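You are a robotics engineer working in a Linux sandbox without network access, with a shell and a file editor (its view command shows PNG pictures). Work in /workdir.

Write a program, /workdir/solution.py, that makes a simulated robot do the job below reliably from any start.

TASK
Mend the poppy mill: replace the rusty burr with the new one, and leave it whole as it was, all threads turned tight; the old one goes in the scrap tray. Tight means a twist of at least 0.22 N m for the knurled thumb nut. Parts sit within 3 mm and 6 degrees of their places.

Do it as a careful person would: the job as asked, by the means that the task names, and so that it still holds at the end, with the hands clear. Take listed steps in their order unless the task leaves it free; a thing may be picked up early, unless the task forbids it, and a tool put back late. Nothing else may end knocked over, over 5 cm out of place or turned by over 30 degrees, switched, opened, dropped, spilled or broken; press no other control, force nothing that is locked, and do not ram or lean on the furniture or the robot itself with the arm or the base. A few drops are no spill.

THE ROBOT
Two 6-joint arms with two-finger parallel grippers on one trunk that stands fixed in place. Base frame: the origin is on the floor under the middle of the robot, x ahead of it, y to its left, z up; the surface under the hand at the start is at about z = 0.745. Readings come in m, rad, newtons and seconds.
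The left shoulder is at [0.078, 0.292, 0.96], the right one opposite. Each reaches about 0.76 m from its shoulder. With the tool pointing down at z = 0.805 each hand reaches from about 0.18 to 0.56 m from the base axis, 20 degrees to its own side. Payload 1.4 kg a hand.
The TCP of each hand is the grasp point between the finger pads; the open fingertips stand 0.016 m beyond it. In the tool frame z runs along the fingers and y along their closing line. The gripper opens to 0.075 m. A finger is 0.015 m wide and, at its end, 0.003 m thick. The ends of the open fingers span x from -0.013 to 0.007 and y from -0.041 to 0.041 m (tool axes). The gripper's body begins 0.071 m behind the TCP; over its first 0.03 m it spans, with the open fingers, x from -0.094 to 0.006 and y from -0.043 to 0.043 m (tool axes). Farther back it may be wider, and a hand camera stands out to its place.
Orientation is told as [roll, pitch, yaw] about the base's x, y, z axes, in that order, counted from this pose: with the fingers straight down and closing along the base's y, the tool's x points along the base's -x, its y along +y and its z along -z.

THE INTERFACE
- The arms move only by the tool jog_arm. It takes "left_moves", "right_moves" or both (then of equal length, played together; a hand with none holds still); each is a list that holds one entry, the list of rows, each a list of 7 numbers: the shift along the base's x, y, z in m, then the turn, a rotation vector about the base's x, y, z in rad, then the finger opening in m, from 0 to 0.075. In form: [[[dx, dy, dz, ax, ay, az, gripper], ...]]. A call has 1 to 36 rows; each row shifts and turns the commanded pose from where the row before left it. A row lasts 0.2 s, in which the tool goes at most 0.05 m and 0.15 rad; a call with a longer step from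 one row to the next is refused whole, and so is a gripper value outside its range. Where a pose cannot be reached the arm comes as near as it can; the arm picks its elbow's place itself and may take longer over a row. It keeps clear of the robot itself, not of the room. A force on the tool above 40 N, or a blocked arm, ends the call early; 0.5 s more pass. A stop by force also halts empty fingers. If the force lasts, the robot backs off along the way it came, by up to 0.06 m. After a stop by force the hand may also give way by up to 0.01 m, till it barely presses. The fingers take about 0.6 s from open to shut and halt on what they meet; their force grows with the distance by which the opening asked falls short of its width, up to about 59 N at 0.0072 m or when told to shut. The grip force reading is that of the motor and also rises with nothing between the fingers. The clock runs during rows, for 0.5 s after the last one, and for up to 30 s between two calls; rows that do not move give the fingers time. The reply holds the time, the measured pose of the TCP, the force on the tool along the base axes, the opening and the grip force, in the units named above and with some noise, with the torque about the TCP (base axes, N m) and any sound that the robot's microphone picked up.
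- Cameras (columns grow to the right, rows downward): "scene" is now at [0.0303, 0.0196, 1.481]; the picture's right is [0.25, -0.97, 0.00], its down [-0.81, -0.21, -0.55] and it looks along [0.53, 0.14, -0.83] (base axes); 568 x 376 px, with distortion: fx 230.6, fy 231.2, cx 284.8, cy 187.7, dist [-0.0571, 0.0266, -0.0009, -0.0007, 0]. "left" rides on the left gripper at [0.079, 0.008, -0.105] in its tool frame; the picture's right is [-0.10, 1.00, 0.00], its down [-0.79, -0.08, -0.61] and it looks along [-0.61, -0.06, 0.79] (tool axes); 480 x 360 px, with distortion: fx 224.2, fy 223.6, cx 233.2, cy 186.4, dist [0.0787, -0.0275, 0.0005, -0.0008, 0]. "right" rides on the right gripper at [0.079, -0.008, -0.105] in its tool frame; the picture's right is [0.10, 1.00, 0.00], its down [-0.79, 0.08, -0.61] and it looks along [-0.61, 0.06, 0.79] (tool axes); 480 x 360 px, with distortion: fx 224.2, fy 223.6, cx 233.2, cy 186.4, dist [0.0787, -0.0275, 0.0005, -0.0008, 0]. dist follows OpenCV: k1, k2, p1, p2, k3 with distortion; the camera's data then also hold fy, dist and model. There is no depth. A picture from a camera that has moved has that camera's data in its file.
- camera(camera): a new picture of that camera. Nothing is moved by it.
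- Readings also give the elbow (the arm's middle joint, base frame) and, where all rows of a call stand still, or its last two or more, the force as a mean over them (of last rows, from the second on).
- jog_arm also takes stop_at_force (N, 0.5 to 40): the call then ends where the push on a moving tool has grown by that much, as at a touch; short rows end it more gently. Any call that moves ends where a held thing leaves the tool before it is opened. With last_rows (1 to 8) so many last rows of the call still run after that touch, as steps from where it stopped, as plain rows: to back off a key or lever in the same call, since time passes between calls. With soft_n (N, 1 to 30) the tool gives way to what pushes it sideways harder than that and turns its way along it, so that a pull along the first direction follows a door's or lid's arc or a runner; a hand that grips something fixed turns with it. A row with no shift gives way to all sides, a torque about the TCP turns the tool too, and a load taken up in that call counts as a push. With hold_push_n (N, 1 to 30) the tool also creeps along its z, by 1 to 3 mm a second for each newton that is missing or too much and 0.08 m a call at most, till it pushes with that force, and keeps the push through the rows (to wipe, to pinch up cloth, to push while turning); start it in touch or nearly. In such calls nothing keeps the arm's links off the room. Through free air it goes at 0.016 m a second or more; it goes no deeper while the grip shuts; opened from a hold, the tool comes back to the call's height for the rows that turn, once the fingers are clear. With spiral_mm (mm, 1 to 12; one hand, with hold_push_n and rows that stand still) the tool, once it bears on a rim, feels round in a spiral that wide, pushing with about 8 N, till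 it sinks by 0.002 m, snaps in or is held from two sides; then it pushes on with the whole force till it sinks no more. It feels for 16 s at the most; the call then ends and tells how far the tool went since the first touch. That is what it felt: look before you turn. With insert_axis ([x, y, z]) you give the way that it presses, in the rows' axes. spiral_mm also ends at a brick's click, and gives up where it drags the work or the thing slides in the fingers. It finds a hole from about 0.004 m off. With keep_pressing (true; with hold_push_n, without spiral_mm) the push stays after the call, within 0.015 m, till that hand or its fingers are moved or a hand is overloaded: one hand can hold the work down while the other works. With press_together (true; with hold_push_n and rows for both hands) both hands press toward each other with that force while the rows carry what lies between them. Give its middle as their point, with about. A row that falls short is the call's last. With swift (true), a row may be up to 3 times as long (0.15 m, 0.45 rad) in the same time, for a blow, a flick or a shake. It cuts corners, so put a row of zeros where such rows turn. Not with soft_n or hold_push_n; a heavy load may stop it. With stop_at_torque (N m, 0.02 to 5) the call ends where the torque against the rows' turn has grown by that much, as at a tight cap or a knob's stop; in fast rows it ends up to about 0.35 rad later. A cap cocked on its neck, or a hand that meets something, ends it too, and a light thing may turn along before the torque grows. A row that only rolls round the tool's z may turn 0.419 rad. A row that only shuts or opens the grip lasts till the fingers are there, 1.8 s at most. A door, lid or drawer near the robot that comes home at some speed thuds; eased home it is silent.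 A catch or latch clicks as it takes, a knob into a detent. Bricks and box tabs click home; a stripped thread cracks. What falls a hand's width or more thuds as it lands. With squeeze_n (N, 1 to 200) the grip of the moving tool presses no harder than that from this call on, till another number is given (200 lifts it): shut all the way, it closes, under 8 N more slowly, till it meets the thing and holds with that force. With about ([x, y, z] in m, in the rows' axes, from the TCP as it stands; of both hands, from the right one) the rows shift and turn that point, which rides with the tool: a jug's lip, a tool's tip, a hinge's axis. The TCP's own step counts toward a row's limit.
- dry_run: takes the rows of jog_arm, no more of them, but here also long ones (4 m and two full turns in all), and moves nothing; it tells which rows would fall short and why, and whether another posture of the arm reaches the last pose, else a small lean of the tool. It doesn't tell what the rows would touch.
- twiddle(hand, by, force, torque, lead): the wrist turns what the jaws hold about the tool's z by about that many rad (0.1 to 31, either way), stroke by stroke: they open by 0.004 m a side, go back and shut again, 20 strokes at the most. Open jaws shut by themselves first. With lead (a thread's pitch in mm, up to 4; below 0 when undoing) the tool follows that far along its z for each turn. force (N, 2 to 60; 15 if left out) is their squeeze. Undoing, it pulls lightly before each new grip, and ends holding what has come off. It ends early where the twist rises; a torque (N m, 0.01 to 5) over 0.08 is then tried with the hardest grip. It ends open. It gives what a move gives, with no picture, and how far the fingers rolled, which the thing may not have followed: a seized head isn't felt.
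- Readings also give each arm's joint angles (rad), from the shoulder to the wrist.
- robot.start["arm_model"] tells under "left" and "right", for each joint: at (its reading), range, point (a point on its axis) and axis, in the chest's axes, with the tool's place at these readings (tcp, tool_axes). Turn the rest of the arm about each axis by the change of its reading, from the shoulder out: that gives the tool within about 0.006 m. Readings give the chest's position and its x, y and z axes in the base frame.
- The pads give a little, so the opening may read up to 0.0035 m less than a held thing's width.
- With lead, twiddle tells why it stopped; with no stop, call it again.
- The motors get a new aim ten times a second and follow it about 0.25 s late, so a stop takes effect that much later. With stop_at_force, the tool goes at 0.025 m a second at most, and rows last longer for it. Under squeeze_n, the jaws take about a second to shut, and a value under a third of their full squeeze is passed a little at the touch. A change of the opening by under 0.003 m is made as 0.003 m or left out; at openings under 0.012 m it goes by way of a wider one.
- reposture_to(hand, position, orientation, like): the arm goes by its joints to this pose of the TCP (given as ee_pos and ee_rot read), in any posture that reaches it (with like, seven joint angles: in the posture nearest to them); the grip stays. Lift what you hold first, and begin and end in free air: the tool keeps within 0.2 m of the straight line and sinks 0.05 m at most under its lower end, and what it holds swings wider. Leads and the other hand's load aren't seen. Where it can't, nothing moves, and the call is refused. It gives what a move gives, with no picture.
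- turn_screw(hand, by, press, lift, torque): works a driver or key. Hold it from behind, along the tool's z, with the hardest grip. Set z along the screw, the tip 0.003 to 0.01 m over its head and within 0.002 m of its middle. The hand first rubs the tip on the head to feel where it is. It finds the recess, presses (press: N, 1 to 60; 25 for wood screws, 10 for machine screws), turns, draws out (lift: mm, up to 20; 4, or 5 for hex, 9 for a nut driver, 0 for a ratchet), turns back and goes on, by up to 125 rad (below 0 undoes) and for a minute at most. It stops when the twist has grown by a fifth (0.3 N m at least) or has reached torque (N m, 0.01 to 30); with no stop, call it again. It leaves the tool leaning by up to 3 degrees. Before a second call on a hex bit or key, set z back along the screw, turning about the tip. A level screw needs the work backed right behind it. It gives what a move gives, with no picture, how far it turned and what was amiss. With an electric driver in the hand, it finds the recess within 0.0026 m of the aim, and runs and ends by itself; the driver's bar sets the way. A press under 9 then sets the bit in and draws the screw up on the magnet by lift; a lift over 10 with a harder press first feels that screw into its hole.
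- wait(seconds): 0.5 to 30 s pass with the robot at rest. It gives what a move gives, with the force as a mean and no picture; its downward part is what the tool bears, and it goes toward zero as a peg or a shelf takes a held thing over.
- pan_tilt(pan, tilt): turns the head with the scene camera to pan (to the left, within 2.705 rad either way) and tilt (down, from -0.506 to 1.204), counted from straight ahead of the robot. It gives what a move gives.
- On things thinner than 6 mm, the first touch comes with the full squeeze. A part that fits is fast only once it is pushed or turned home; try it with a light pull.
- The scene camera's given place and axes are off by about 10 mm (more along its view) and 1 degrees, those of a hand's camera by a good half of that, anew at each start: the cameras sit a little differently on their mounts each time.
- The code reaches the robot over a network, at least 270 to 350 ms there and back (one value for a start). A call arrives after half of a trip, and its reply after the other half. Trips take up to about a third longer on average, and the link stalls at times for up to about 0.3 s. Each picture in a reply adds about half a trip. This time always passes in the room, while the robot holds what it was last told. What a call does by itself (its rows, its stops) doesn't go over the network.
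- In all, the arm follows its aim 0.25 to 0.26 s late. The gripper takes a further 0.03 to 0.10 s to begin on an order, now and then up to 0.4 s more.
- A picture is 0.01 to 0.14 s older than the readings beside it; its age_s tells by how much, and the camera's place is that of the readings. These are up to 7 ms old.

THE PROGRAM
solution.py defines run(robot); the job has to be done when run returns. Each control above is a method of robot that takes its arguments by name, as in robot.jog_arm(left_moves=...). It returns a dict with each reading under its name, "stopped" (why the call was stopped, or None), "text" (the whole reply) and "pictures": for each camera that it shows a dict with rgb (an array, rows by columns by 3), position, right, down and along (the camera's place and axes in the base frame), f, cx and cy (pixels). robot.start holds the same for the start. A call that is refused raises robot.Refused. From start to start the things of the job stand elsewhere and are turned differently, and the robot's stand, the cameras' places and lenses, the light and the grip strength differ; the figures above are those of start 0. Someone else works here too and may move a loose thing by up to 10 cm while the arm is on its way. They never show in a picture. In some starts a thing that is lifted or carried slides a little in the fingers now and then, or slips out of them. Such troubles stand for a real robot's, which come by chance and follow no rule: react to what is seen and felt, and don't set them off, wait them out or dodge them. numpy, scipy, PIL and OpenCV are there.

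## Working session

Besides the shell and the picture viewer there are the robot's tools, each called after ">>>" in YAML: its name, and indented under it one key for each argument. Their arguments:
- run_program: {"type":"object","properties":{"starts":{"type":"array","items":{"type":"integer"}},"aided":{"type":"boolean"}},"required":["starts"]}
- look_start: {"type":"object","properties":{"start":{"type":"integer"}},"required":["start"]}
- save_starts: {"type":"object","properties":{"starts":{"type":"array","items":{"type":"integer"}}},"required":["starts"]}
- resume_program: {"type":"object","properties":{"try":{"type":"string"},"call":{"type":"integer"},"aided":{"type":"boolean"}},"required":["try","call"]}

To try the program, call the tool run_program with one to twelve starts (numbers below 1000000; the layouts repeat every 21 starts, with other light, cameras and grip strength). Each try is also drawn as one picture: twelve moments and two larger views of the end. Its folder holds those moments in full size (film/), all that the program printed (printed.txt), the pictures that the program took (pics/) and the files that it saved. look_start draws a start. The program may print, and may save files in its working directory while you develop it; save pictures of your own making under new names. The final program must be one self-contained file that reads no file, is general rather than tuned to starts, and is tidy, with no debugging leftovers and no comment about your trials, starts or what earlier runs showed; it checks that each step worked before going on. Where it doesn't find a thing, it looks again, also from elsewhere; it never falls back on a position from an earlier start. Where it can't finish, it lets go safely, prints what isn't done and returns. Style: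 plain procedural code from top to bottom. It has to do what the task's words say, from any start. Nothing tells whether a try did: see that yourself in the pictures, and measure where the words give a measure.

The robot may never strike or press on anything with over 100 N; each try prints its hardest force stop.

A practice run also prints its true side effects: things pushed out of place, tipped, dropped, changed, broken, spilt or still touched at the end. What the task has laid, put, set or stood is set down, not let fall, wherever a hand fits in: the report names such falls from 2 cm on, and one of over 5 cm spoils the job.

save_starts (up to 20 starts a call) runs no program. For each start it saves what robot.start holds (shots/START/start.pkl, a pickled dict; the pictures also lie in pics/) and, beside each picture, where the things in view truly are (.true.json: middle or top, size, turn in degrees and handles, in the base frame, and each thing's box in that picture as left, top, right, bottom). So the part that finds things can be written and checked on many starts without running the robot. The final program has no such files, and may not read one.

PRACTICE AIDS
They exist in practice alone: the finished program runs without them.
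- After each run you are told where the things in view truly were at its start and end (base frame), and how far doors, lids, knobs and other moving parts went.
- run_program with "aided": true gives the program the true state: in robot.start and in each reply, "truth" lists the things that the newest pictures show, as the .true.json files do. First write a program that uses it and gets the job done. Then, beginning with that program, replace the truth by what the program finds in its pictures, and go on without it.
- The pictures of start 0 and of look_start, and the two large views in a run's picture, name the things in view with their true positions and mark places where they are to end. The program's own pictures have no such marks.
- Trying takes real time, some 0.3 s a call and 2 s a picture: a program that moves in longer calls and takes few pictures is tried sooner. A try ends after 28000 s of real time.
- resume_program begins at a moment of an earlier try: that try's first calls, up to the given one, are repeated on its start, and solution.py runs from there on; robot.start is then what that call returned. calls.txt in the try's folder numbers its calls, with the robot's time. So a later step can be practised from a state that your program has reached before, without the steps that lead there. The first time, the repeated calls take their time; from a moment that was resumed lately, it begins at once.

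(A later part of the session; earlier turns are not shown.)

```bash
cd /workdir && export OMP_NUM_THREADS=1 && cat > /tmp/evh2.py <<'E'
import sys,pickle,copy; sys.path.insert(0,'/workdir')
import dev,numpy as np,hooks,cv2
from mont import mont
from types import SimpleNamespace as NS
sol=dev.load()
D=pickle.load(open('/tmp/held037.pkl','rb'))+pickle.load(open('/tmp/held034.pkl','rb'))
def prep(o):
    v=copy.deepcopy(o['view']); v.rgb=v.rgb.astype(np.float32); v.logs=np.log(v.rgb+12)
    a=copy.deepcopy(o['arm']); a.part=copy.deepcopy(o['part']); return a,v
def draw(v,part,S=3):
    e=sol.outline(v,part); im=cv2.resize(v.rgb.astype(np.uint8),None,fx=S,fy=S,interpolation=cv2.INTER_CUBIC)
    for uv,s in zip(e.uv,e.shown):
        if s: cv2.circle(im,tuple(np.round((uv+.5)*S-.5).astype(int)),1,(0,255,0),-1)
    return im
if __name__=='__main__':
    ims=[]
    for i in map(int,sys.argv[1:]):
        a,v=prep(D[i]); sol.sight_held(a,v); im=draw(v,a.part,2); ims.append(im[100:720,130:830])
    cv2.imwrite('v/a.png',np.vstack([np.hstack(ims[k:k+2]) for k in range(0,len(ims),2)])[...,::-1])
E
python /tmp/evh2.py 50 53 145 237
```

```text
(no output)
```

View /workdir/v/a.png

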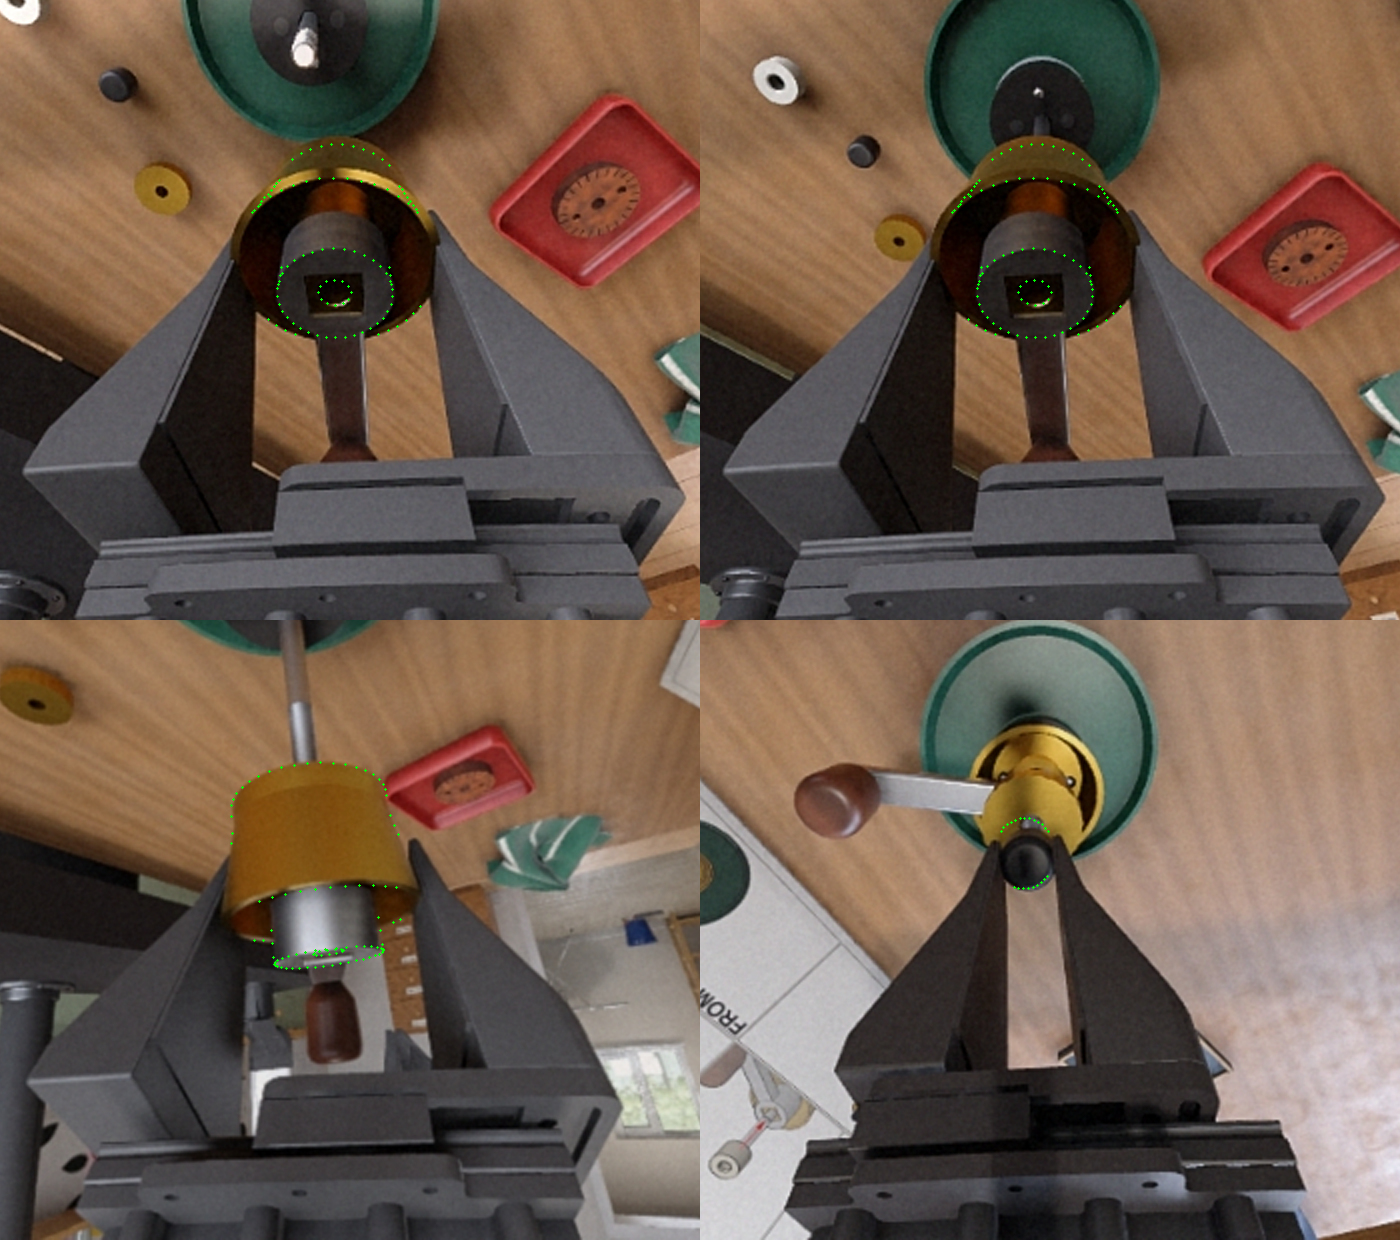

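```bash
cd /workdir && cat margins.py; awk '$1>=283 && $1<=312' runs/037_start19/log.txt | cut -c1-220
```

```text
import sys,glob,re,numpy as np
for d in sorted(sum([glob.glob(f'runs/{a}_*') for a in sys.argv[1:]],[])):
    L=open(d+'/log.txt').read().split('\n'); T='\n'.join(L)
    tries=[];on=False
    for l in L:
        if '> thread_on' in l: on=True; tries.append([l.split()[4][:3],1])
        elif '> slide_home' in l or 'EXC' in l: on=False
        elif on and 'drive push -1 ' in l: tries[-1][1]+=1
    sh=[float(x) for x in re.findall(r'mill True share=([\d.]+)',T)]; tb=[float(x) for x in re.findall(r'table True share=([\d.]+)',T)]
    tw=re.findall(r'twist ([\d.]+) Tz (\S+)',T)
    print(d[5:].ljust(13),'axle',' '.join(f'{a}{b}' for a,b in tries),'| mill min %.2f F%d'%(min(sh),T.count('mill False')),'| table min %.2f F%d'%(min(tb),T.count('table False')),'| heldF',T.count('held False'),'graspF',T.count('grasp False'),'camF',T.count('camera False'),'yaw0',len(re.findall(r'yaw 0\.0 ',T)),'pins',T.count('pins:'),'rock',T.count('> rock')-T.count('pins:'),'| tw',tw[-1:] , set(re.findall(r'heard: ([a-z, ]+)',T)))
283 530 drive p=[-213.5 70.8 40.3] yaw=-83 w=54.0 miss [1.4 -0.7 2.1] z=16.3 
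283 530 > thread_on hopper -2.216
284 534 drive p=[-23.5 -36.5 191.] yaw=-127 w=54.0 miss [2.7 -1.8 5.9] z=166.9 
285 534 held True share=0.37 n=89 d=[-0.8 -5.1 -0.3][-0.7 0.6 -0.] hold [-3.7 0.1 27.6] lean -0.9
285 534 mill True share=0.92 n=186 d=[-2.1 2.7 -2.1][-0.3 0.9 0.1] sweep=0.98 | hopper [-26.3 -42.6 188.3] yaw=-131.7 tilt=[-3.7 -0.1] ERR=[-3.3 -3.6 -3.7] true -128,3
286 537 drive p=[4.7 2.4 190.4] yaw=-127 w=54.0 miss [2.5 0. 2.7] z=162.7 
287 537 held True share=0.58 n=106 d=[0. -0. -0.][0. 0. -0.] hold [-3.7 0.1 27.6] lean -0.9
287 537 mill True share=0.94 n=119 d=[-1.5 1.2 -2.1][0.2 0.1 -0.1] sweep=0.98 | hopper [3.5 0.6 187.8] yaw=-131.6 tilt=[-0.8 -0.] ERR=[-2.5 -3.4 -3.2] true -128,1
288 539 drive p=[4.9 1.3 186.6] yaw=-127 w=54.0 miss [2.7 -1.1 0.9] z=158.8 
289 540 creep [0. 0. 0. 13. -3. 0.] p=[4.9 1.9 186.5] yaw=-127 w=54.0
290 541 creep [0. 0. 0. 12. -6. 0.] p=[3.6 3.2 186.4] yaw=-127 w=54.0
291 542 creep [0. 0. 0. 5. -9. 0.] p=[3.5 3.3 186.3] yaw=-127 w=54.0
292 543 creep [0. 0. 0. 4. -9. 0.] p=[1.2 2.8 186.] yaw=-127 w=54.0
293 544 creep [0. 0. 0. -3. -0. 0.] p=[2.4 2.6 186.] yaw=-127 w=54.0
294 546 creep [0. 0. 0. 2. -3. 0.] p=[2.9 2.4 186.1] yaw=-127 w=54.0
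294 546 nudge miss [1.2 0.1 0.4]
295 548 drive push 2.5 p=[3.7 2.1 179.7] yaw=-127 w=54.0 miss [0.3 -0.5 3.5] z=152.0 F=-1.2
296 550 drive push 2.5 p=[3.6 1.6 179.6] yaw=-127 w=54.0 miss [0.6 -0.7 7.] z=151.9 F=2.6
297 551 drive push -1 p=[4. 2.2 187.2] yaw=-127 w=54.0 miss [1.3 0.5 5.1] z=159.5 F=-2.8
298 551 held True share=0.60 n=106 d=[-0. -0. 0.][0. -0. -0.] hold [-3.7 0.1 27.6] lean -0.9
298 551 mill True share=0.97 n=119 d=[0.8 -0.1 1.1][-0. -0.3 -0.1] sweep=0.98 | hopper [1.5 0.2 181.8] yaw=-131.5 tilt=[-0.3 0.3] ERR=[-1.5 -2.8 -3.2] true -128,1
299 553 creep [0. 0. 0. 6. -4. 0.] p=[4. 2.2 185.7] yaw=-127 w=54.0
300 554 creep [0. 0. 0. 8. -3. 0.] p=[3.7 2. 185.5] yaw=-127 w=54.0
301 555 creep [0. 0. 0. 7. -0. 0.] p=[2.6 3. 185.4] yaw=-127 w=54.0
302 556 creep [0. 0. 0. 0. -4. 0.] p=[2.6 3. 185.4] yaw=-127 w=54.0
303 557 creep [0. 0. 0. 0. -4. 0.] p=[2.6 2.9 185.4] yaw=-127 w=54.0
304 558 creep [0. 0. 0. 0. -3. 0.] p=[4.2 1.9 185.7] yaw=-127 w=54.0
304 558 nudge miss [2.1 -0.6 -0.]
305 560 drive push 2.5 p=[5.5 1.2 178.5] yaw=-127 w=54.0 miss [0.9 -0.9 2.3] z=150.8 F=-0.2
306 562 drive push 2.5 p=[5.4 0.8 178.1] yaw=-127 w=54.0 miss [0.4 -0.6 6.7] z=150.4 F=0.8
307 564 drive push -1 p=[6. 0.7 189.1] yaw=-127 w=54.0 miss [1.5 -0.2 7.] z=161.4 F=-2.7
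308 564 held True share=0.61 n=106 d=[-0. -0. 0.][0. -0. -0.] hold [-3.7 0.1 27.6] lean -0.9
308 564 mill True share=0.96 n=117 d=[-0.1 -0.8 -0.1][-0. -0. 0.1] sweep=0.98 | hopper [3.9 -0.7 185.] yaw=-131.7 tilt=[-1.2 0.5] ERR=[-2.1 -3.7 -3.] true -128,1
309 566 creep [0. 8. 0. 10. -2. 0.] p=[6. 2.1 188.5] yaw=-127 w=54.0
310 567 creep [0. 6. 0. 10. -4. 0.] p=[5.3 2.4 188.4] yaw=-127 w=54.0
311 568 creep [0. 6. 0. 7. -4. 0.] p=[4.6 2.8 188.] yaw=-127 w=54.0
312 569 creep [0. 0. 0. 4. -4. 0.] p=[2.8 3.5 188.6] yaw=-127 w=54.0
```

```bash
cd /workdir && cat hooks.py | cut -c1-260
```

```text
import numpy as np, cv2, os, re
from dev import End
TRUE={'rusty burr':'rusty burr','new burr':'new burr','runner':'dark runner','hopper':'brass hopper','collar':'thrust collar','nut':'knurled thumb nut','cap':'axle cap','mill':'poppy mill foot','scrap tray':'scrap tray'}
HALF={'rusty burr':6,'new burr':6,'runner':10,'hopper':23.5,'collar':6,'nut':7,'cap':8,'mill':76,'scrap tray':11}
def install(sol,r,f,draw=None,stop=None,data=None):
    sol.print=lambda *a:(print(r.n,*a),print(r.n,'PRINT',*a,file=f,flush=True))
    W=sol.world; depth=[0]
    def log(*a): print(re.sub(r'(?<=\[) +| +(?=\])','',re.sub(' +',' ',' '.join(map(str,[r.n,round(r.t),*a])))),file=f,flush=True)
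    r.log=log; sol.log=log
    def name(x):
        if hasattr(x,'name'): return x.name
        if isinstance(x,np.ndarray) and x.shape==(3,): return str((x*1000).round())
        if isinstance(x,(float,np.floating)): return '%.3f'%x
        return str(x) if isinstance(x,(int,str)) else ''
    def vs(thing):
        if thing is None or thing.p is None or W.foot.p is None: return ''
        c=(thing.p+thing.R[:,2]*HALF[thing.name]/1000-W.foot.p)*1000; s=f'{thing.name} {c} yaw={np.degrees(sol.yaw_of(thing.R)):.1f}'+(f' tilt={np.degrees(thing.R[:2,2])}' if thing.place=='hand' else '')
        t=r.seen.get(TRUE[thing.name]); m=r.truth.get('poppy mill foot')
        if t and m and r.reply.get('pictures'): s+=f" ERR={c-(np.array(t['centre'])-np.r_[m['centre'][:2],.745])*1000} true {t['yaw']:.0f},{t['tilt']}"
        return s
    def armst(a): return f'p={(a.p-(W.foot.p if W.foot.p is not None else 0))*1000} yaw={np.degrees(sol.yaw_of(a.R)):.0f} w={a.width*1000:.1f}'
    def wrap(n,after=None,enter=False):
        if not hasattr(sol,n): return
        fn=getattr(sol,n)
        def g(*a,**k):
            if enter: log('>',n,*[name(x) for x in a]); depth[0]+=1
            if stop and stop==(n,*[name(x) for x in a][:len(stop)-1]): raise End('stop at %s'%(stop,))
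            try: out=fn(*a,**k)
            except Exception as e:
                if enter: log('EXC',repr(e))
                raise
            finally: depth[0]-=enter
            if after: after(out,*a,**k)
            return out
        setattr(sol,n,g)
    last={}
    def on_refine(out,view,edges_at,doubt,change,windows): last.update(view=view,edges=edges_at(out[0]),out=out,doubt=doubt)
    def pic(tag,extra=None):
        if draw and 'view' in last:
            v,e=last['view'],last['edges']; im=v.rgb[:,:,::-1].copy(); im[v.mask>0]=im[v.mask>0]*.8+[40,0,0]
            im=cv2.resize(np.clip(im,0,255).astype(np.uint8),None,fx=3,fy=3,interpolation=cv2.INTER_CUBIC)
            uv=e.uv if extra is None else extra
            for u,w in uv:
                if abs(u)<2000 and abs(w)<2000: cv2.circle(im,(int((u+.5)*24-4),int((w+.5)*24-4)),8,(0,255,255) if extra is None else (255,0,255),-1,cv2.LINE_AA,3)
            c=np.clip((np.percentile(uv,5,0)+np.percentile(uv,95,0))*1.5,0,[1440,1080]) if len(uv) else [720,540]; h=int(np.clip(np.ptp(uv,axis=0).max()*1.5+40,120,540)) if len(uv) else 540
            if im.shape[1]==1440:
                x0=int(np.clip(c[0]-h,0,1440-2*h)); y0=int(np.clip(c[1]-h,0,1080-2*h)); im=cv2.resize(cv2.rotate(im[y0:y0+2*h,x0:x0+2*h],cv2.ROTATE_180),(480,480),interpolation=cv2.INTER_AREA if h>240 else cv2.INTER_CUBIC)
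            cv2.imwrite(f'{draw}/{r.n:03d}_{tag}.png',im)
    def res():
        if 'out' not in last: return ''
        c,d,s=last['out']; return f"share={s:.2f} n={len(last['edges'].uv)} d={c[:3]*1000}{np.degrees(c[3:])}"
    def keep(kind,thing,view,arm=None):
        if data is not None and 'view' in last: data.append(dict(kind=kind,n=r.n,view=last['view'],thing=sol.SimpleNamespace(**vars(thing)),mill=W.foot.p,truth=dict(r.seen),arm=arm and sol.SimpleNamespace(**vars(arm)),out=last['out'],doubt=last['doubt']))
    def on_sight(out,arm,view,thing,reach=0):
        mill=thing is W.foot
        log('mill' if mill else 'table',out,res(),last.get('sweep',''),'|',vs(arm.part if mill else thing)); pic('mill' if mill else 'table')
        if out: keep('mill' if mill else 'table',sol.mill_shape() if mill else thing,view,arm)
        last.clear()
    def on_held(out,arm,view):
        log('held',out,res(),'hold',arm.hold_p*1000,'lean %.1f'%np.degrees(sol.held_lean(arm))); pic('held')
        if out: keep('held',arm.part,view,arm)
        last.clear()
    def on_table(out,view,thing,*a):
        log('table',out,res(),last.get('sweep',''),vs(thing)); pic('table')
        if out: keep('table',thing,view)
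        last.clear()
    def on_yaw(out,view,thing,span):
        log('yaw',out,vs(thing)); last.update(view=view,edges=None); pic('yaw_'+thing.name[:3],sol.pixels(view,thing.p+thing.marks[0]@thing.R.T)); last.clear()
    def on_sweep(out,view,thing,reach):
        last['sweep']='sweep=%.2f'%out[0]
        if view.mask.shape[1]!=480:
            t=r.truth.get(TRUE[thing.name]); log('head',thing.name,'%.2f'%out[0],out[1]*1000,t and (out[1][:2]-t['centre'][:2])*1000)
    def on_cam(out,arm): log('camera',out,res(),arm.camera_p*1000); pic('fingers'); last.clear()
    wrap('refine',on_refine); wrap('sweep',on_sweep); wrap('sight',on_sight); wrap('sight_held',on_held); wrap('sight_on_table',on_table); wrap('measure_yaw',on_yaw); wrap('calibrate_camera',on_cam)
    def on_drive(out,arm,path,push=0,**k):
        p=sol.true_pose(arm,path[-1])[0]; log('drive'+(f' push {push}' if push else ''),armst(arm),'miss',(arm.p-p)*1000,'' if not arm.part else f'z={arm.part.p[2]*1000:.1f}',f'F={r.last[arm.name+"_wrist_force"][2]}' if push else '')
    wrap('drive',on_drive); wrap('nudge',lambda o,arm,p,*a,**k:log('nudge miss',(arm.p-p)*1000)); wrap('set_fingers',lambda o,arm,g:log('fingers',g,armst(arm)))
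    def on_press(out,arm,push):
        if r.spy(): log('spy',vs(arm.part),'mill yaw',r.truth['poppy mill foot']['yaw'])
    wrap('press',on_press)
    wrap('creep',lambda o,arm,c,w:log('creep',(c*1000).round(),armst(arm)))
    wrap('try_on_pins',lambda o,seat,yaw:log('pins: %.1f over seat'%((o-seat)*1000)))
    wrap("find_on_axle",lambda o,view,part:log('on axle',o,vs(part)))
    wrap('grasp',lambda o,arm,part:log('grasp',o,'w=%.1f'%(arm.width*1000)))
    wrap('twist',lambda o,arm:log('twist %.2f'%o,'Tz',r.last['left_ft_torque'][2]))
    for n in('survey','calibrate','pull_off','park','set_down','unscrew','scrap_rusty_burr','pick_up','put_on','fetch','thread_on','slide_home','screw_down','find_on_table','find_from_head','recover','finish','take_off','find_mill','find_fallen','find_on_axle'
```

```bash
cd /workdir && export OMP_NUM_THREADS=1 && cat > /tmp/evh3.py <<'E'
import sys; sys.path.insert(0,'/tmp')
from evh2 import *
from evh2 import sol,D
MM=.001;DEG=np.pi/180
for i in [50,51,53,143,145,146,235,237,44,45,5,163,175,250]:
    o=D[i]; a,v=prep(o); part=a.part
    sol.sight_held(a,v); sol.set_joints(a,a.q)
    closing,axis=a.R[:,1],part.R[:,2]; axes=np.kron(np.eye(2),np.c_[np.cross(closing,axis),closing,axis])
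    roll=1.5 if part.extras else .1
    ray=(part.p+part.grip*axis-v.p); ray/=np.linalg.norm(ray)
    print(i,part.name,'now',(o['got']-o['true'])*1e3,'%.2f'%o['share'],'ray in hand',a.R.T@ray)
    for d in (-4,0,4):
      for sw in (-6,0,6):
        spread=np.array([2*MM,1.3*MM,1.5*MM,roll*DEG,3*DEG,.1*DEG])
        R=sol.turn(closing*sw*DEG)@part.R
        s,p,R=sol.fit(v,sol.altered(part,p=part.p+d*MM*ray+part.grip*(axis-R[:,2]),R=R),axes@np.diag(spread**2)@axes.T)
        got=a.R.T@(p+R[:,2]*hooks.HALF[part.name]/1000-a.p)
        print('    %d %d: %.2f'%(d,sw,s),(got-o['true'])*1e3,'tilt %.1f'%np.degrees(np.arccos(R[2,2])),'true',o['tilt'],end=' |' if sw<6 else '\n')
E
python /tmp/evh3.py
```

```text
50 hopper now [-5.1 -0.6  3.4] 0.59 ray in hand [-0.6 -0.1  0.8]
    -4 -6: 0.61 [-8.1 -1.3  0.8] tilt 8.1 true 3 |    -4 0: 0.59 [-2.3 -0.2  1.2] tilt 4.6 true 3 |    -4 6: 0.60 [-2.2 -0.2  1.1] tilt 4.5 true 3
    0 -6: 0.60 [-6.3 -0.7  4.6] tilt 2.4 true 3 |    0 0: 0.58 [-5.9 -0.7  4.2] tilt 2.7 true 3 |    0 6: 0.59 [-2.5 -0.2  1.5] tilt 4.7 true 3
    4 -6: 0.62 [-7.3 -0.9  5.5] tilt 2.1 true 3 |    4 0: 0.61 [-6.6 -0.9  4.9] tilt 2.2 true 3 |    4 6: 0.59 [-6.  -0.7  4.4] tilt 2.6 true 3
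51 hopper now [-4.3  0.1  3.1] 0.59 ray in hand [-0.6 -0.1  0.8]
    -4 -6: 0.73 [-0.1  0.5 -0.5] tilt 0.8 true 1 |    -4 0: 0.74 [-0.1  0.5 -0.5] tilt 0.8 true 1 |    -4 6: 0.75 [-0.1  0.5 -0.5] tilt 0.9 true 1
    0 -6: 0.62 [-2.  -0.   0.7] tilt 2.7 true 1 |    0 0: 0.73 [-0.2  0.5 -0.4] tilt 0.8 true 1 |    0 6: 0.73 [-0.2  0.5 -0.5] tilt 0.8 true 1
    4 -6: 0.63 [-6.  -0.2  4.8] tilt 0.8 true 1 |    4 0: 0.64 [-1.2  0.3  0.8] tilt 2.9 true 1 |    4 6: 0.59 [-1.4  0.3  1. ] tilt 3.2 true 1
53 hopper now [-3.1  0.3  3.9] 0.59 ray in hand [-0.6 -0.1  0.8]
    -4 -6: 0.69 [1.1 0.7 0.1] tilt 0.6 true 1 |    -4 0: 0.69 [1.1 0.7 0.1] tilt 0.5 true 1 |    -4 6: 0.69 [1.1 0.7 0.1] tilt 0.5 true 1
    0 -6: 0.60 [-3.4  0.3  4. ] tilt 0.5 true 1 |    0 0: 0.70 [1.1 0.7 0.1] tilt 0.6 true 1 |    0 6: 0.69 [1.1 0.7 0.1] tilt 0.5 true 1
    4 -6: 0.59 [-4.4  0.2  4.9] tilt 1.2 true 1 |    4 0: 0.59 [-0.4  0.5  1.9] tilt 2.8 true 1 |    4 6: 0.60 [-0.4  0.6  1.9] tilt 2.9 true 1
143 hopper now [ 2.7 -0.3 -3.1] 0.76 ray in hand [-0.6 -0.1  0.8]
    -4 -6: 0.72 [ 2.8 -0.3 -3.2] tilt 1.0 true 2 |    -4 0: 0.72 [ 2.8 -0.3 -3.3] tilt 1.1 true 2 |    -4 6: 0.59 [ 4.7  0.8 -6.1] tilt 6.3 true 2
    0 -6: 0.73 [ 2.7 -0.3 -3.1] tilt 1.0 true 2 |    0 0: 0.72 [ 2.8 -0.3 -3.1] tilt 1.1 true 2 |    0 6: 0.73 [ 2.8 -0.3 -3.2] tilt 1.1 true 2
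    4 -6: 0.75 [ 2.7 -0.3 -3.1] tilt 1.0 true 2 |    4 0: 0.73 [ 2.7 -0.3 -3.1] tilt 1.1 true 2 |    4 6: 0.72 [ 2.8 -0.3 -3.1] tilt 1.1 true 2
145 hopper now [ 2.5  0.2 -3.9] 0.71 ray in hand [-0.6 -0.1  0.8]
    -4 -6: 0.71 [ 2.5  0.2 -4. ] tilt 1.6 true 1 |    -4 0: 0.70 [ 2.6  0.2 -4. ] tilt 1.7 true 1 |    -4 6: 0.68 [ 2.5  0.1 -3.6] tilt 3.2 true 1
    0 -6: 0.72 [ 2.5  0.1 -3.9] tilt 1.6 true 1 |    0 0: 0.77 [ 2.5  0.2 -3.9] tilt 1.7 true 1 |    0 6: 0.77 [ 2.5  0.2 -3.9] tilt 1.9 true 1
    4 -6: 0.74 [ 2.4  0.2 -3.8] tilt 1.6 true 1 |    4 0: 0.74 [ 2.4  0.1 -3.8] tilt 1.8 true 1 |    4 6: 0.76 [ 2.5  0.2 -3.8] tilt 1.7 true 1
146 hopper now [ 2.5  0.3 -4. ] 0.71 ray in hand [-0.6 -0.1  0.8]
    -4 -6: 0.72 [ 2.6  0.4 -4.1] tilt 2.1 true 2 |    -4 0: 0.73 [ 2.8  0.5 -4.3] tilt 1.8 true 2 |    -4 6: 0.71 [ 2.8  0.5 -4.4] tilt 2.0 true 2
    0 -6: 0.72 [ 2.6  0.4 -4.1] tilt 2.1 true 2 |    0 0: 0.73 [ 2.6  0.4 -4.1] tilt 2.0 true 2 |    0 6: 0.71 [ 2.7  0.4 -4.3] tilt 2.0 true 2
    4 -6: 0.71 [ 2.5  0.4 -4. ] tilt 2.1 true 2 |    4 0: 0.72 [ 2.6  0.3 -4.1] tilt 2.1 true 2 |    4 6: 0.74 [ 2.6  0.4 -4.1] tilt 2.0 true 2
235 cap now [ 4.9 -1.2 -5.6] 0.73 ray in hand [-0.5 -0.1  0.8]
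    -4 -6: 0.80 [ 6.2 -1.7 -8.7] tilt 8.0 true 9 |    -4 0: 0.81 [ 6.3 -1.3 -7.9] tilt 4.5 true 9 |    -4 6: 0.82 [ 6.  -1.3 -7.3] tilt 1.8 true 9
    0 -6: 0.85 [ 4.2 -2.  -5.8] tilt 5.9 true 9 |    0 0: 0.83 [ 4.3 -1.6 -5. ] tilt 2.3 true 9 |    0 6: 0.83 [ 4.  -1.6 -4.4] tilt 0.5 true 9
    4 -6: 0.78 [ 2.4 -2.1 -2.8] tilt 4.0 true 9 |    4 0: 0.83 [ 2.5 -1.9 -2.2] tilt 0.4 true 9 |    4 6: 0.82 [ 2.3 -1.7 -1.7] tilt 3.4 true 9
237 cap now [ 4.6 -1.5 -5. ] 0.73 ray in hand [-0.5 -0.1  0.8]
    -4 -6: 0.89 [ 4.3  0.4 -7.5] tilt 13.7 true 10 |    -4 0: 0.86 [ 5.8 -1.9 -7.5] tilt 5.9 true 10 |    -4 6: 0.74 [ 7.4 -1.3 -7.9] tilt 4.1 true 10
    0 -6: 0.95 [ 2.3  0.  -4.6] tilt 11.1 true 10 |    0 0: 0.83 [ 3.8 -2.1 -4.6] tilt 3.6 true 10 |    0 6: 0.76 [ 4.  -2.6 -4.6] tilt 3.5 true 10
    4 -6: 0.95 [ 0.3 -0.3 -1.7] tilt 8.7 true 10 |    4 0: 0.95 [-0.2 -0.4 -0.9] tilt 7.4 true 10 |    4 6: 0.90 [-0.6 -0.4 -0.3] tilt 5.6 true 10
44 cap now [-3.3 -0.8 -1. ] 0.84 ray in hand [-0.6 -0.   0.8]
    -4 -6: 0.84 [-0.6 -0.9 -4.1] tilt 5.9 true 1 |    -4 0: 0.89 [-1.2 -0.8 -3.6] tilt 3.7 true 1 |    -4 6: 0.74 [-1.8 -0.8 -3.2] tilt 1.1 true 1
    0 -6: 0.84 [-2.8 -1.  -1.2] tilt 3.8 true 1 |    0 0: 0.84 [-3.3 -0.9 -0.7] tilt 1.7 true 1 |    0 6: 0.84 [-3.9 -0.8 -0.2] tilt 0.8 true 1
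    4 -6: 0.84 [-4.9 -1.1  1.6] tilt 1.8 true 1 |    4 0: 0.84 [-5.5 -1.   2.3] tilt 0.3 true 1 |    4 6: 0.89 [-6.  -0.9  2.8] tilt 2.9 true 1
45 cap now [-2.4 -0.8 -2.4] 0.68 ray in hand [-0.6 -0.   0.8]
    -4 -6: 0.79 [ 0.5 -0.4 -6.4] tilt 0.5 true 2 |    -4 0: 0.84 [-0.1 -0.2 -5.8] tilt 2.5 true 2 |    -4 6: 0.88 [-0.8 -0.2 -5. ] tilt 4.6 true 2
    0 -6: 1.00 [-1.1 -0.3 -0.8] tilt 10.9 true 2 |    0 0: 0.74 [-2.2 -0.6 -3. ] tilt 4.6 true 2 |    0 6: 0.84 [-2.7 -0.3 -2.4] tilt 7.4 true 2
    4 -6: 0.95 [-3.5 -0.5  2.2] tilt 9.0 true 2 |    4 0: 0.79 [-4.1 -0.7 -0.4] tilt 7.2 true 2 |    4 6: 0.84 [-4.7 -0.4  0.1] tilt 10.0 true 2
5 hopper now [-3.2  0.1  0.7] 0.72 ray in hand [-0.6 -0.1  0.8]
    -4 -6: 0.73 [-3.2  0.1  0.7] tilt 2.5 true 1 |    -4 0: 0.74 [-3.2  0.1  0.7] tilt 2.6 true 1 |    -4 6: 0.76 [-3.1  0.1  0.6] tilt 2.6 true 1
    0 -6: 0.74 [-3.3  0.1  0.9] tilt 2.6 true 1 |    0 0: 0.74 [-3.3  0.1  0.9] tilt 2.6 true 1 |    0 6: 0.74 [-3.3  0.1  0.9] tilt 2.6 true 1
    4 -6: 0.74 [-3.4  0.1  1. ] tilt 2.6 true 1 |    4 0: 0.74 [-3.4  0.1  1. ] tilt 2.6 true 1 |    4 6: 0.75 [-3.3  0.1  1. ] tilt 2.6 true 1
163 hopper now [ 1.9 -0.2 -2.6] 0.95 ray in hand [-0.6 -0.   0.8]
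    -4 -6: 0.95 [ 1.9 -0.2 -2.6] tilt 2.7 true 1 |    -4 0: 0.95 [ 2.  -0.2 -2.6] tilt 2.8 true 1 |    -4 6: 0.95 [ 2.  -0.2 -2.7] tilt 2.8 true 1
    0 -6: 0.95 [ 1.9 -0.2 -2.5] tilt 2.7 true 1 |    0 0: 0.95 [ 1.9 -0.2 -2.6] tilt 2.7 true 1 |    0 6: 0.95 [ 1.9 -0.2 -2.6] tilt 2.8 true 1
    4 -6: 0.96 [ 1.8 -0.2 -2.5] tilt 2.7 true 1 |    4 0: 0.96 [ 1.8 -0.2 -2.5] tilt 2.7 true 1 |    4 6: 0.95 [ 1.9 -0.2 -2.5] tilt 2.8 true 1
175 hopper now [-1.8 -2.3  0.2] 0.83 ray in hand [-0.6 -0.1  0.8]
    -4 -6: 0.83 [-1.8 -2.3  0.1] tilt 2.1 true 2 |    -4 0: 0.83 [-1.8 -2.3  0.1] tilt 2.2 true 2 |    -4 6: 0.83 [-1.8 -2.3  0.1] tilt 2.2 true 2
    0 -6: 0.83 [-1.7 -2.4 -0. ] tilt 1.8 true 2 |    0 0: 0.85 [-1.9 -2.3  0.3] tilt 2.2 true 2 |    0 6: 0.83 [-1.9 -2.3  0.3] tilt 2.2 true 2
    4 -6: 0.86 [-2.1 -2.4  0.6] tilt 2.2 true 2 |    4 0: 0.85 [-2.  -2.4  0.5] tilt 2.3 true 2 |    4 6: 0.85 [-2.  -2.4  0.5] tilt 2.3 true 2
250 hopper now [-1.2 -2.6 -0. ] 0.74 ray in hand [-0.6 -0.1  0.8]
    -4 -6: 0.73 [-1.2 -2.6 -0. ] tilt 3.5 true 1 |    -4 0: 0.74 [-1.2 -2.6 -0. ] tilt 3.6 true 1 |    -4 6: 0.74 [-1.2 -2.6 -0. ] tilt 3.6 true 1
    0 -6: 0.73 [-1.4 -2.6  0.2] tilt 3.6 true 1 |    0 0: 0.75 [-1.3 -2.6  0.2] tilt 3.6 true 1 |    0 6: 0.76 [-1.3 -2.6  0.1] tilt 3.6 true 1
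    4 -6: 0.74 [-1.5 -2.6  0.4] tilt 3.6 true 1 |    4 0: 0.76 [-1.5 -2.6  0.5] tilt 3.7 true 1 |    4 6: 0.74 [-1.5 -2.6  0.4] tilt 3.8 true 1
```

```bash
cd /workdir && export OMP_NUM_THREADS=1 && cat > /tmp/evh4.py <<'E'
import sys; sys.path.insert(0,'/tmp')
from evh2 import *
from evh2 import sol,D
MM=.001;DEG=np.pi/180
rows=[]
for i,o in enumerate(D):
    a,v=prep(o); part=a.part
    closing,axis=a.R[:,1],part.R[:,2]; axes=np.kron(np.eye(2),np.c_[np.cross(closing,axis),closing,axis])
    roll=1.5 if part.extras else .1
    def fw(shift,tilt,swing=0.):
        spread=np.array([shift*MM,min(shift,.6+roll/2)*MM,shift*MM/2,min(tilt,roll)*DEG,tilt*DEG,.1*DEG])
        R=part.R@sol.turn([0,swing*DEG,0])
        s,p,R=sol.fit(v,sol.altered(part,p=part.p+part.bands[:2,3].max()*(axis-R[:,2]),R=R),axes@np.diag(spread**2)@axes.T)
        got=a.R.T@(p+R[:,2]*hooks.HALF[part.name]/1000-a.p)
        return s,np.hypot(*(o['R']@(got-o['true']))[:2])*1e3,np.degrees(np.arccos(R[2,2]))
    rows.append(dict(i=i,name=part.name,prev=a.hold_share,tilt=o['tilt'],old=np.hypot(*(o['R']@(o['got']-o['true']))[:2])*1e3,kept=fw(.02,.02),near=fw(2.5,roll),mid=fw(3,4),wide=fw(7,6)))
pickle.dump(rows,open('/tmp/evh4.pkl','wb'))
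E
time python /tmp/evh4.py; python - <<'E'
import pickle,numpy as np
R=pickle.load(open('/tmp/evh4.pkl','rb'))
for r in R:
    if r['prev']>0 and max(r[k][0] for k in('near','mid','wide'))>r['kept'][0]+.07:
        print(r['i'],r['name'],'prev %.2f'%r['prev'],'tilt',r['tilt'],'old %.1f'%r['old'],*[k+' %.2f %.1f %.0f |'%r[k] for k in('kept','near','mid','wide')])
print(sum(r['prev']>0 for r in R))
E
```

```text
1 new burr prev 0.90 tilt 1 old 1.2 kept 0.90 1.2 0 | near 0.90 1.2 0 | mid 0.97 1.1 2 | wide 0.98 1.1 3 |
10 nut prev 0.82 tilt 0 old 1.3 kept 0.78 1.3 0 | near 0.73 1.1 0 | mid 0.89 1.0 6 | wide 0.89 1.0 6 |
13 cap prev 0.95 tilt 1 old 1.6 kept 0.65 1.3 0 | near 0.68 1.3 0 | mid 0.85 1.8 7 | wide 0.85 1.6 7 |
21 hopper prev 0.74 tilt 2 old 0.5 kept 0.71 0.5 2 | near 0.89 0.4 1 | mid 0.89 0.4 1 | wide 0.89 0.4 1 |
22 hopper prev 0.74 tilt 1 old 0.8 kept 0.75 0.8 1 | near 0.88 0.7 3 | mid 0.87 0.7 3 | wide 0.87 0.7 3 |
27 nut prev 0.85 tilt 2 old 1.1 kept 0.50 1.9 2 | near 0.81 1.1 2 | mid 0.81 1.0 1 | wide 0.79 1.1 1 |
30 cap prev 0.84 tilt 2 old 0.1 kept 0.45 2.2 2 | near 0.78 0.1 2 | mid 1.00 1.0 7 | wide 0.89 2.5 14 |
35 runner prev 0.79 tilt 0 old 1.2 kept 0.85 1.2 2 | near 0.84 1.2 2 | mid 0.95 1.2 1 | wide 0.95 1.1 2 |
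44 cap prev 1.00 tilt 1 old 3.5 kept 0.61 0.9 0 | near 0.84 3.5 0 | mid 0.84 3.2 2 | wide 0.84 3.2 3 |
45 cap prev 0.84 tilt 2 old 3.3 kept 0.42 3.2 2 | near 0.68 3.3 2 | mid 0.79 3.7 7 | wide 0.87 5.8 18 |
51 hopper prev 0.59 tilt 1 old 4.2 kept 0.58 4.2 1 | near 0.74 0.5 1 | mid 0.74 0.5 1 | wide 0.74 0.5 1 |
52 hopper prev 0.59 tilt 1 old 3.2 kept 0.60 3.2 1 | near 0.73 1.3 1 | mid 0.73 1.3 1 | wide 0.73 1.3 1 |
53 hopper prev 0.59 tilt 1 old 3.1 kept 0.59 3.1 1 | near 0.70 1.2 1 | mid 0.70 1.3 1 | wide 0.69 1.3 1 |
54 hopper prev 0.59 tilt 1 old 3.7 kept 0.64 3.7 1 | near 0.72 0.6 1 | mid 0.71 0.6 1 | wide 0.70 0.7 1 |
57 hopper prev 0.59 tilt 1 old 2.8 kept 0.67 2.8 1 | near 0.75 1.4 1 | mid 0.74 1.4 1 | wide 0.75 1.5 1 |
60 collar prev 0.85 tilt 2 old 0.4 kept 0.78 0.4 0 | near 0.66 0.4 0 | mid 0.74 0.4 3 | wide 0.93 0.9 8 |
89 collar prev 0.62 tilt 1 old 0.3 kept 0.68 0.3 0 | near 0.66 0.6 0 | mid 0.74 0.7 5 | wide 0.80 1.0 5 |
90 collar prev 0.62 tilt 3 old 0.6 kept 0.72 0.6 2 | near 0.68 0.3 2 | mid 0.79 0.7 2 | wide 0.85 1.0 4 |
94 cap prev 0.76 tilt 0 old 2.0 kept 0.41 0.8 0 | near 0.88 2.0 0 | mid 0.62 3.1 13 | wide 0.94 2.2 14 |
95 cap prev 0.88 tilt 3 old 0.7 kept 0.18 1.3 3 | near 0.94 0.7 3 | mid 0.94 1.1 1 | wide 0.94 1.0 0 |
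97 new burr prev 0.88 tilt 0 old 2.2 kept 0.90 2.2 0 | near 0.90 2.2 0 | mid 0.98 1.9 3 | wide 0.98 1.8 3 |
99 runner prev 0.79 tilt 1 old 1.1 kept 0.88 1.1 0 | near 0.87 1.1 0 | mid 0.95 1.4 2 | wide 0.95 1.3 2 |
117 collar prev 0.63 tilt 1 old 0.4 kept 0.68 0.4 0 | near 0.64 0.2 0 | mid 0.56 0.7 5 | wide 0.83 1.8 8 |
120 nut prev 0.83 tilt 7 old 0.2 kept 0.75 0.2 7 | near 0.79 0.3 7 | mid 0.83 0.5 3 | wide 0.87 0.5 3 |
122 cap prev 0.95 tilt 1 old 0.8 kept 0.90 0.8 1 | near 1.00 0.9 1 | mid 1.00 0.9 1 | wide 0.61 2.3 11 |
132 collar prev 0.70 tilt 3 old 0.9 kept 0.82 0.9 4 | near 0.77 0.9 4 | mid 0.86 1.8 8 | wide 0.90 2.2 9 |
143 hopper prev 0.65 tilt 2 old 4.0 kept 0.43 1.1 0 | near 0.76 4.0 1 | mid 0.73 4.0 1 | wide 0.76 4.1 1 |
145 hopper prev 0.76 tilt 1 old 4.3 kept 0.60 3.6 1 | near 0.71 4.3 2 | mid 0.75 4.3 2 | wide 0.72 4.3 2 |
150 hopper prev 0.71 tilt 2 old 4.0 kept 0.61 4.0 2 | near 0.68 4.5 2 | mid 0.68 4.4 2 | wide 0.68 4.5 2 |
160 new burr prev 0.90 tilt 0 old 1.3 kept 0.88 1.3 0 | near 0.88 1.3 0 | mid 0.95 1.2 2 | wide 0.97 1.2 2 |
168 nut prev 0.88 tilt 2 old 0.8 kept 0.69 0.8 0 | near 0.69 0.8 0 | mid 0.82 0.8 5 | wide 0.84 0.8 6 |
172 new burr prev 0.97 tilt 2 old 1.7 kept 0.93 1.7 0 | near 0.93 1.7 0 | mid 1.00 1.5 2 | wide 1.00 1.5 2 |
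190 hopper prev 0.92 tilt 2 old 0.6 kept 0.32 1.7 0 | near 0.85 0.6 4 | mid 0.85 0.6 4 | wide 0.85 0.7 5 |
193 collar prev 0.66 tilt 2 old 0.9 kept 0.75 0.9 1 | near 0.78 0.8 1 | mid 0.73 0.8 2 | wide 0.91 1.3 6 |
195 nut prev 0.88 tilt 1 old 1.4 kept 0.77 1.4 0 | near 0.81 2.0 0 | mid 0.85 1.7 4 | wide 0.85 1.7 4 |
207 nut prev 0.81 tilt 3 old 2.0 kept 0.79 2.0 3 | near 0.77 1.8 3 | mid 0.87 2.3 2 | wide 0.85 2.4 4 |
209 cap prev 0.79 tilt 2 old 0.4 kept 0.75 0.4 0 | near 0.89 1.0 0 | mid 0.83 1.8 8 | wide 0.82 2.7 11 |
230 collar prev 0.77 tilt 0 old 1.3 kept 0.85 1.3 1 | near 0.92 1.2 1 | mid 0.90 1.8 6 | wide 0.90 1.2 1 |
234 cap prev 0.90 tilt 0 old 2.4 kept 0.65 0.1 1 | near 0.63 1.3 1 | mid 0.68 1.3 1 | wide 0.82 2.4 9 |
235 cap prev 0.82 tilt 9 old 3.9 kept 0.53 1.5 0 | near 0.73 3.9 0 | mid 0.86 4.4 4 | wide 0.74 4.1 8 |
236 cap prev 0.73 tilt 10 old 4.6 kept 0.73 4.6 1 | near 0.82 5.4 1 | mid 0.90 4.0 8 | wide 0.90 0.6 9 |
237 cap prev 0.73 tilt 10 old 4.0 kept 0.64 4.0 1 | near 0.74 3.4 1 | mid 0.90 1.2 10 | wide 0.90 0.5 8 |
238 cap prev 0.73 tilt 9 old 3.8 kept 0.59 3.8 0 | near 0.67 2.2 0 | mid 0.95 3.0 9 | wide 0.80 2.5 11 |
239 cap prev 0.73 tilt 9 old 3.8 kept 0.68 3.8 1 | near 0.57 1.6 1 | mid 0.90 1.2 10 | wide 0.95 0.3 8 |
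240 cap prev 0.73 tilt 10 old 4.1 kept 0.76 4.1 1 | near 0.79 2.4 1 | mid 0.95 1.5 12 | wide 0.90 0.1 9 |
242 cap prev 0.73 tilt 8 old 4.3 kept 0.76 4.3 1 | near 0.33 2.6 1 | mid 0.90 1.6 10 | wide 0.95 0.7 8 |
243 cap prev 0.73 tilt 9 old 3.7 kept 0.62 3.7 1 | near 0.50 3.1 1 | mid 0.62 3.4 4 | wide 0.95 0.4 9 |
244 cap prev 0.73 tilt 9 old 1.7 kept 0.57 3.9 1 | near 0.63 1.7 1 | mid 0.89 1.9 7 | wide 0.94 1.4 7 |
253 collar prev 0.65 tilt 1 old 0.3 kept 0.72 0.3 0 | near 0.76 0.0 0 | mid 0.69 0.8 5 | wide 0.82 1.1 5 |
255 nut prev 0.88 tilt 1 old 1.8 kept 0.75 1.8 0 | near 0.75 1.9 0 | mid 0.85 1.6 4 | wide 0.83 1.6 5 |
257 cap prev 0.74 tilt 1 old 0.3 kept 0.63 0.3 0 | near 0.61 2.5 0 | mid 0.83 3.0 5 | wide 0.82 2.5 3 |
266 collar prev 0.65 tilt 1 old 1.1 kept 0.72 1.1 0 | near 0.62 2.5 0 | mid 0.85 1.8 7 | wide 0.84 1.9 8 |
268 nut prev 0.90 tilt 2 old 1.8 kept 0.79 1.8 1 | near 0.80 1.8 1 | mid 0.85 1.7 2 | wide 0.88 1.7 2 |
272 cap prev 0.90 tilt 1 old 1.5 kept 0.60 1.1 1 | near 0.72 1.5 1 | mid 0.80 1.1 3 | wide 0.80 1.1 4 |
276 runner prev 0.85 tilt 1 old 1.3 kept 0.86 1.3 0 | near 0.85 1.2 0 | mid 0.94 1.3 1 | wide 0.94 1.3 2 |
282 collar prev 0.76 tilt 0 old 0.7 kept 0.71 0.7 1 | near 0.75 0.4 1 | mid 0.81 0.4 1 | wide 0.78 1.7 7 |
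286 cap prev 0.95 tilt 0 old 0.9 kept 0.50 0.3 1 | near 0.78 0.9 1 | mid 0.75 0.7 4 | wide 0.80 0.5 3 |
294 collar prev 0.86 tilt 1 old 1.2 kept 0.73 1.2 0 | near 0.73 1.3 0 | mid 0.75 1.4 2 | wide 0.80 1.8 7 |
296 nut prev 0.91 tilt 2 old 0.8 kept 0.74 0.9 0 | near 0.78 0.8 0 | mid 0.89 0.6 4 | wide 0.91 0.8 5 |
298 cap prev 1.00 tilt 1 old 1.1 kept 0.89 1.1 0 | near 1.00 1.2 0 | mid 1.00 1.0 1 | wide 0.58 2.4 1 |
181
real	0m27.002s
user	0m25.897s
sys	0m0.192s
```

```bash
cd /workdir && export OMP_NUM_THREADS=1 && cat > /tmp/e7.py <<'E'
import sys; sys.path.insert(0,'/workdir')
from ed import *
rep('''    """Measure how the held part sits between the fingers, unless it still shows where it was.
    A new tilt is taken only if it explains the picture much better. The crank's weight can swing
    the hopper far round. Tells whether the part was seen."""''','''    """Measure how the held part sits between the fingers. A new place is taken only if it explains
    the picture better, a new tilt only if much better. The crank's weight can swing the hopper far
    round. Tells whether the part was seen."""''')
rep('''    if arm.hold_share and fit_within(0.02, 0.02)[0] > arm.hold_share - 0.15:
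        return True
    share, p, R = fit_within(2.5, roll)
''','''    share, p, R = fit_within(2.5, roll)
    if arm.hold_share and fit_within(0.02, 0.02)[0] > max(arm.hold_share - 0.15, share - 0.08):
        return True
''')
E
python /tmp/e7.py && (timeout 560 python mock.py 0 2 2>&1 | tail -15)
```

```text
5/0 mill [510. 140.] ok t=845 cpu=9 relays=['new']
      putting on the hopper: no room for turn 14
10/0 mill [488. 122.] ok t=852 cpu=9 relays=['new']
      putting on the hopper: not in view mill @ [224.   2.]
12/0 mill [435. -25.] ok t=859 cpu=10 relays=['new']
      taking off the nut: not in view mill @ [225.   8.]
      turning the nut tight: not in view mill @ [225.   8.]
16/0 mill [454. 111.] ok t=810 cpu=9 relays=['new', 'hop']
      putting on the hopper: no room for turn 14
3/1 mill [482. 224.] ok t=807 cpu=8 relays=['new']
      putting on the hopper: no room for turn -14
10/1 mill [488. 128.] ok t=854 cpu=11 relays=['new']
      putting on the hopper: not in view mill @ [224.  -0.]
40 of 40
```

```bash
cd /workdir && ./go.sh "spy=True" && cat solution.py && rm -rf /tmp/src_041 && cp -r src /tmp/src_041 && df -h /workdir | tail -1
```

```text
import sys
sys.path.insert(0,'/workdir')
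import dev

def run(robot):
    dev.run(robot,spy=True)
/dev/vda        252G  4.5G   77G   6% /
```

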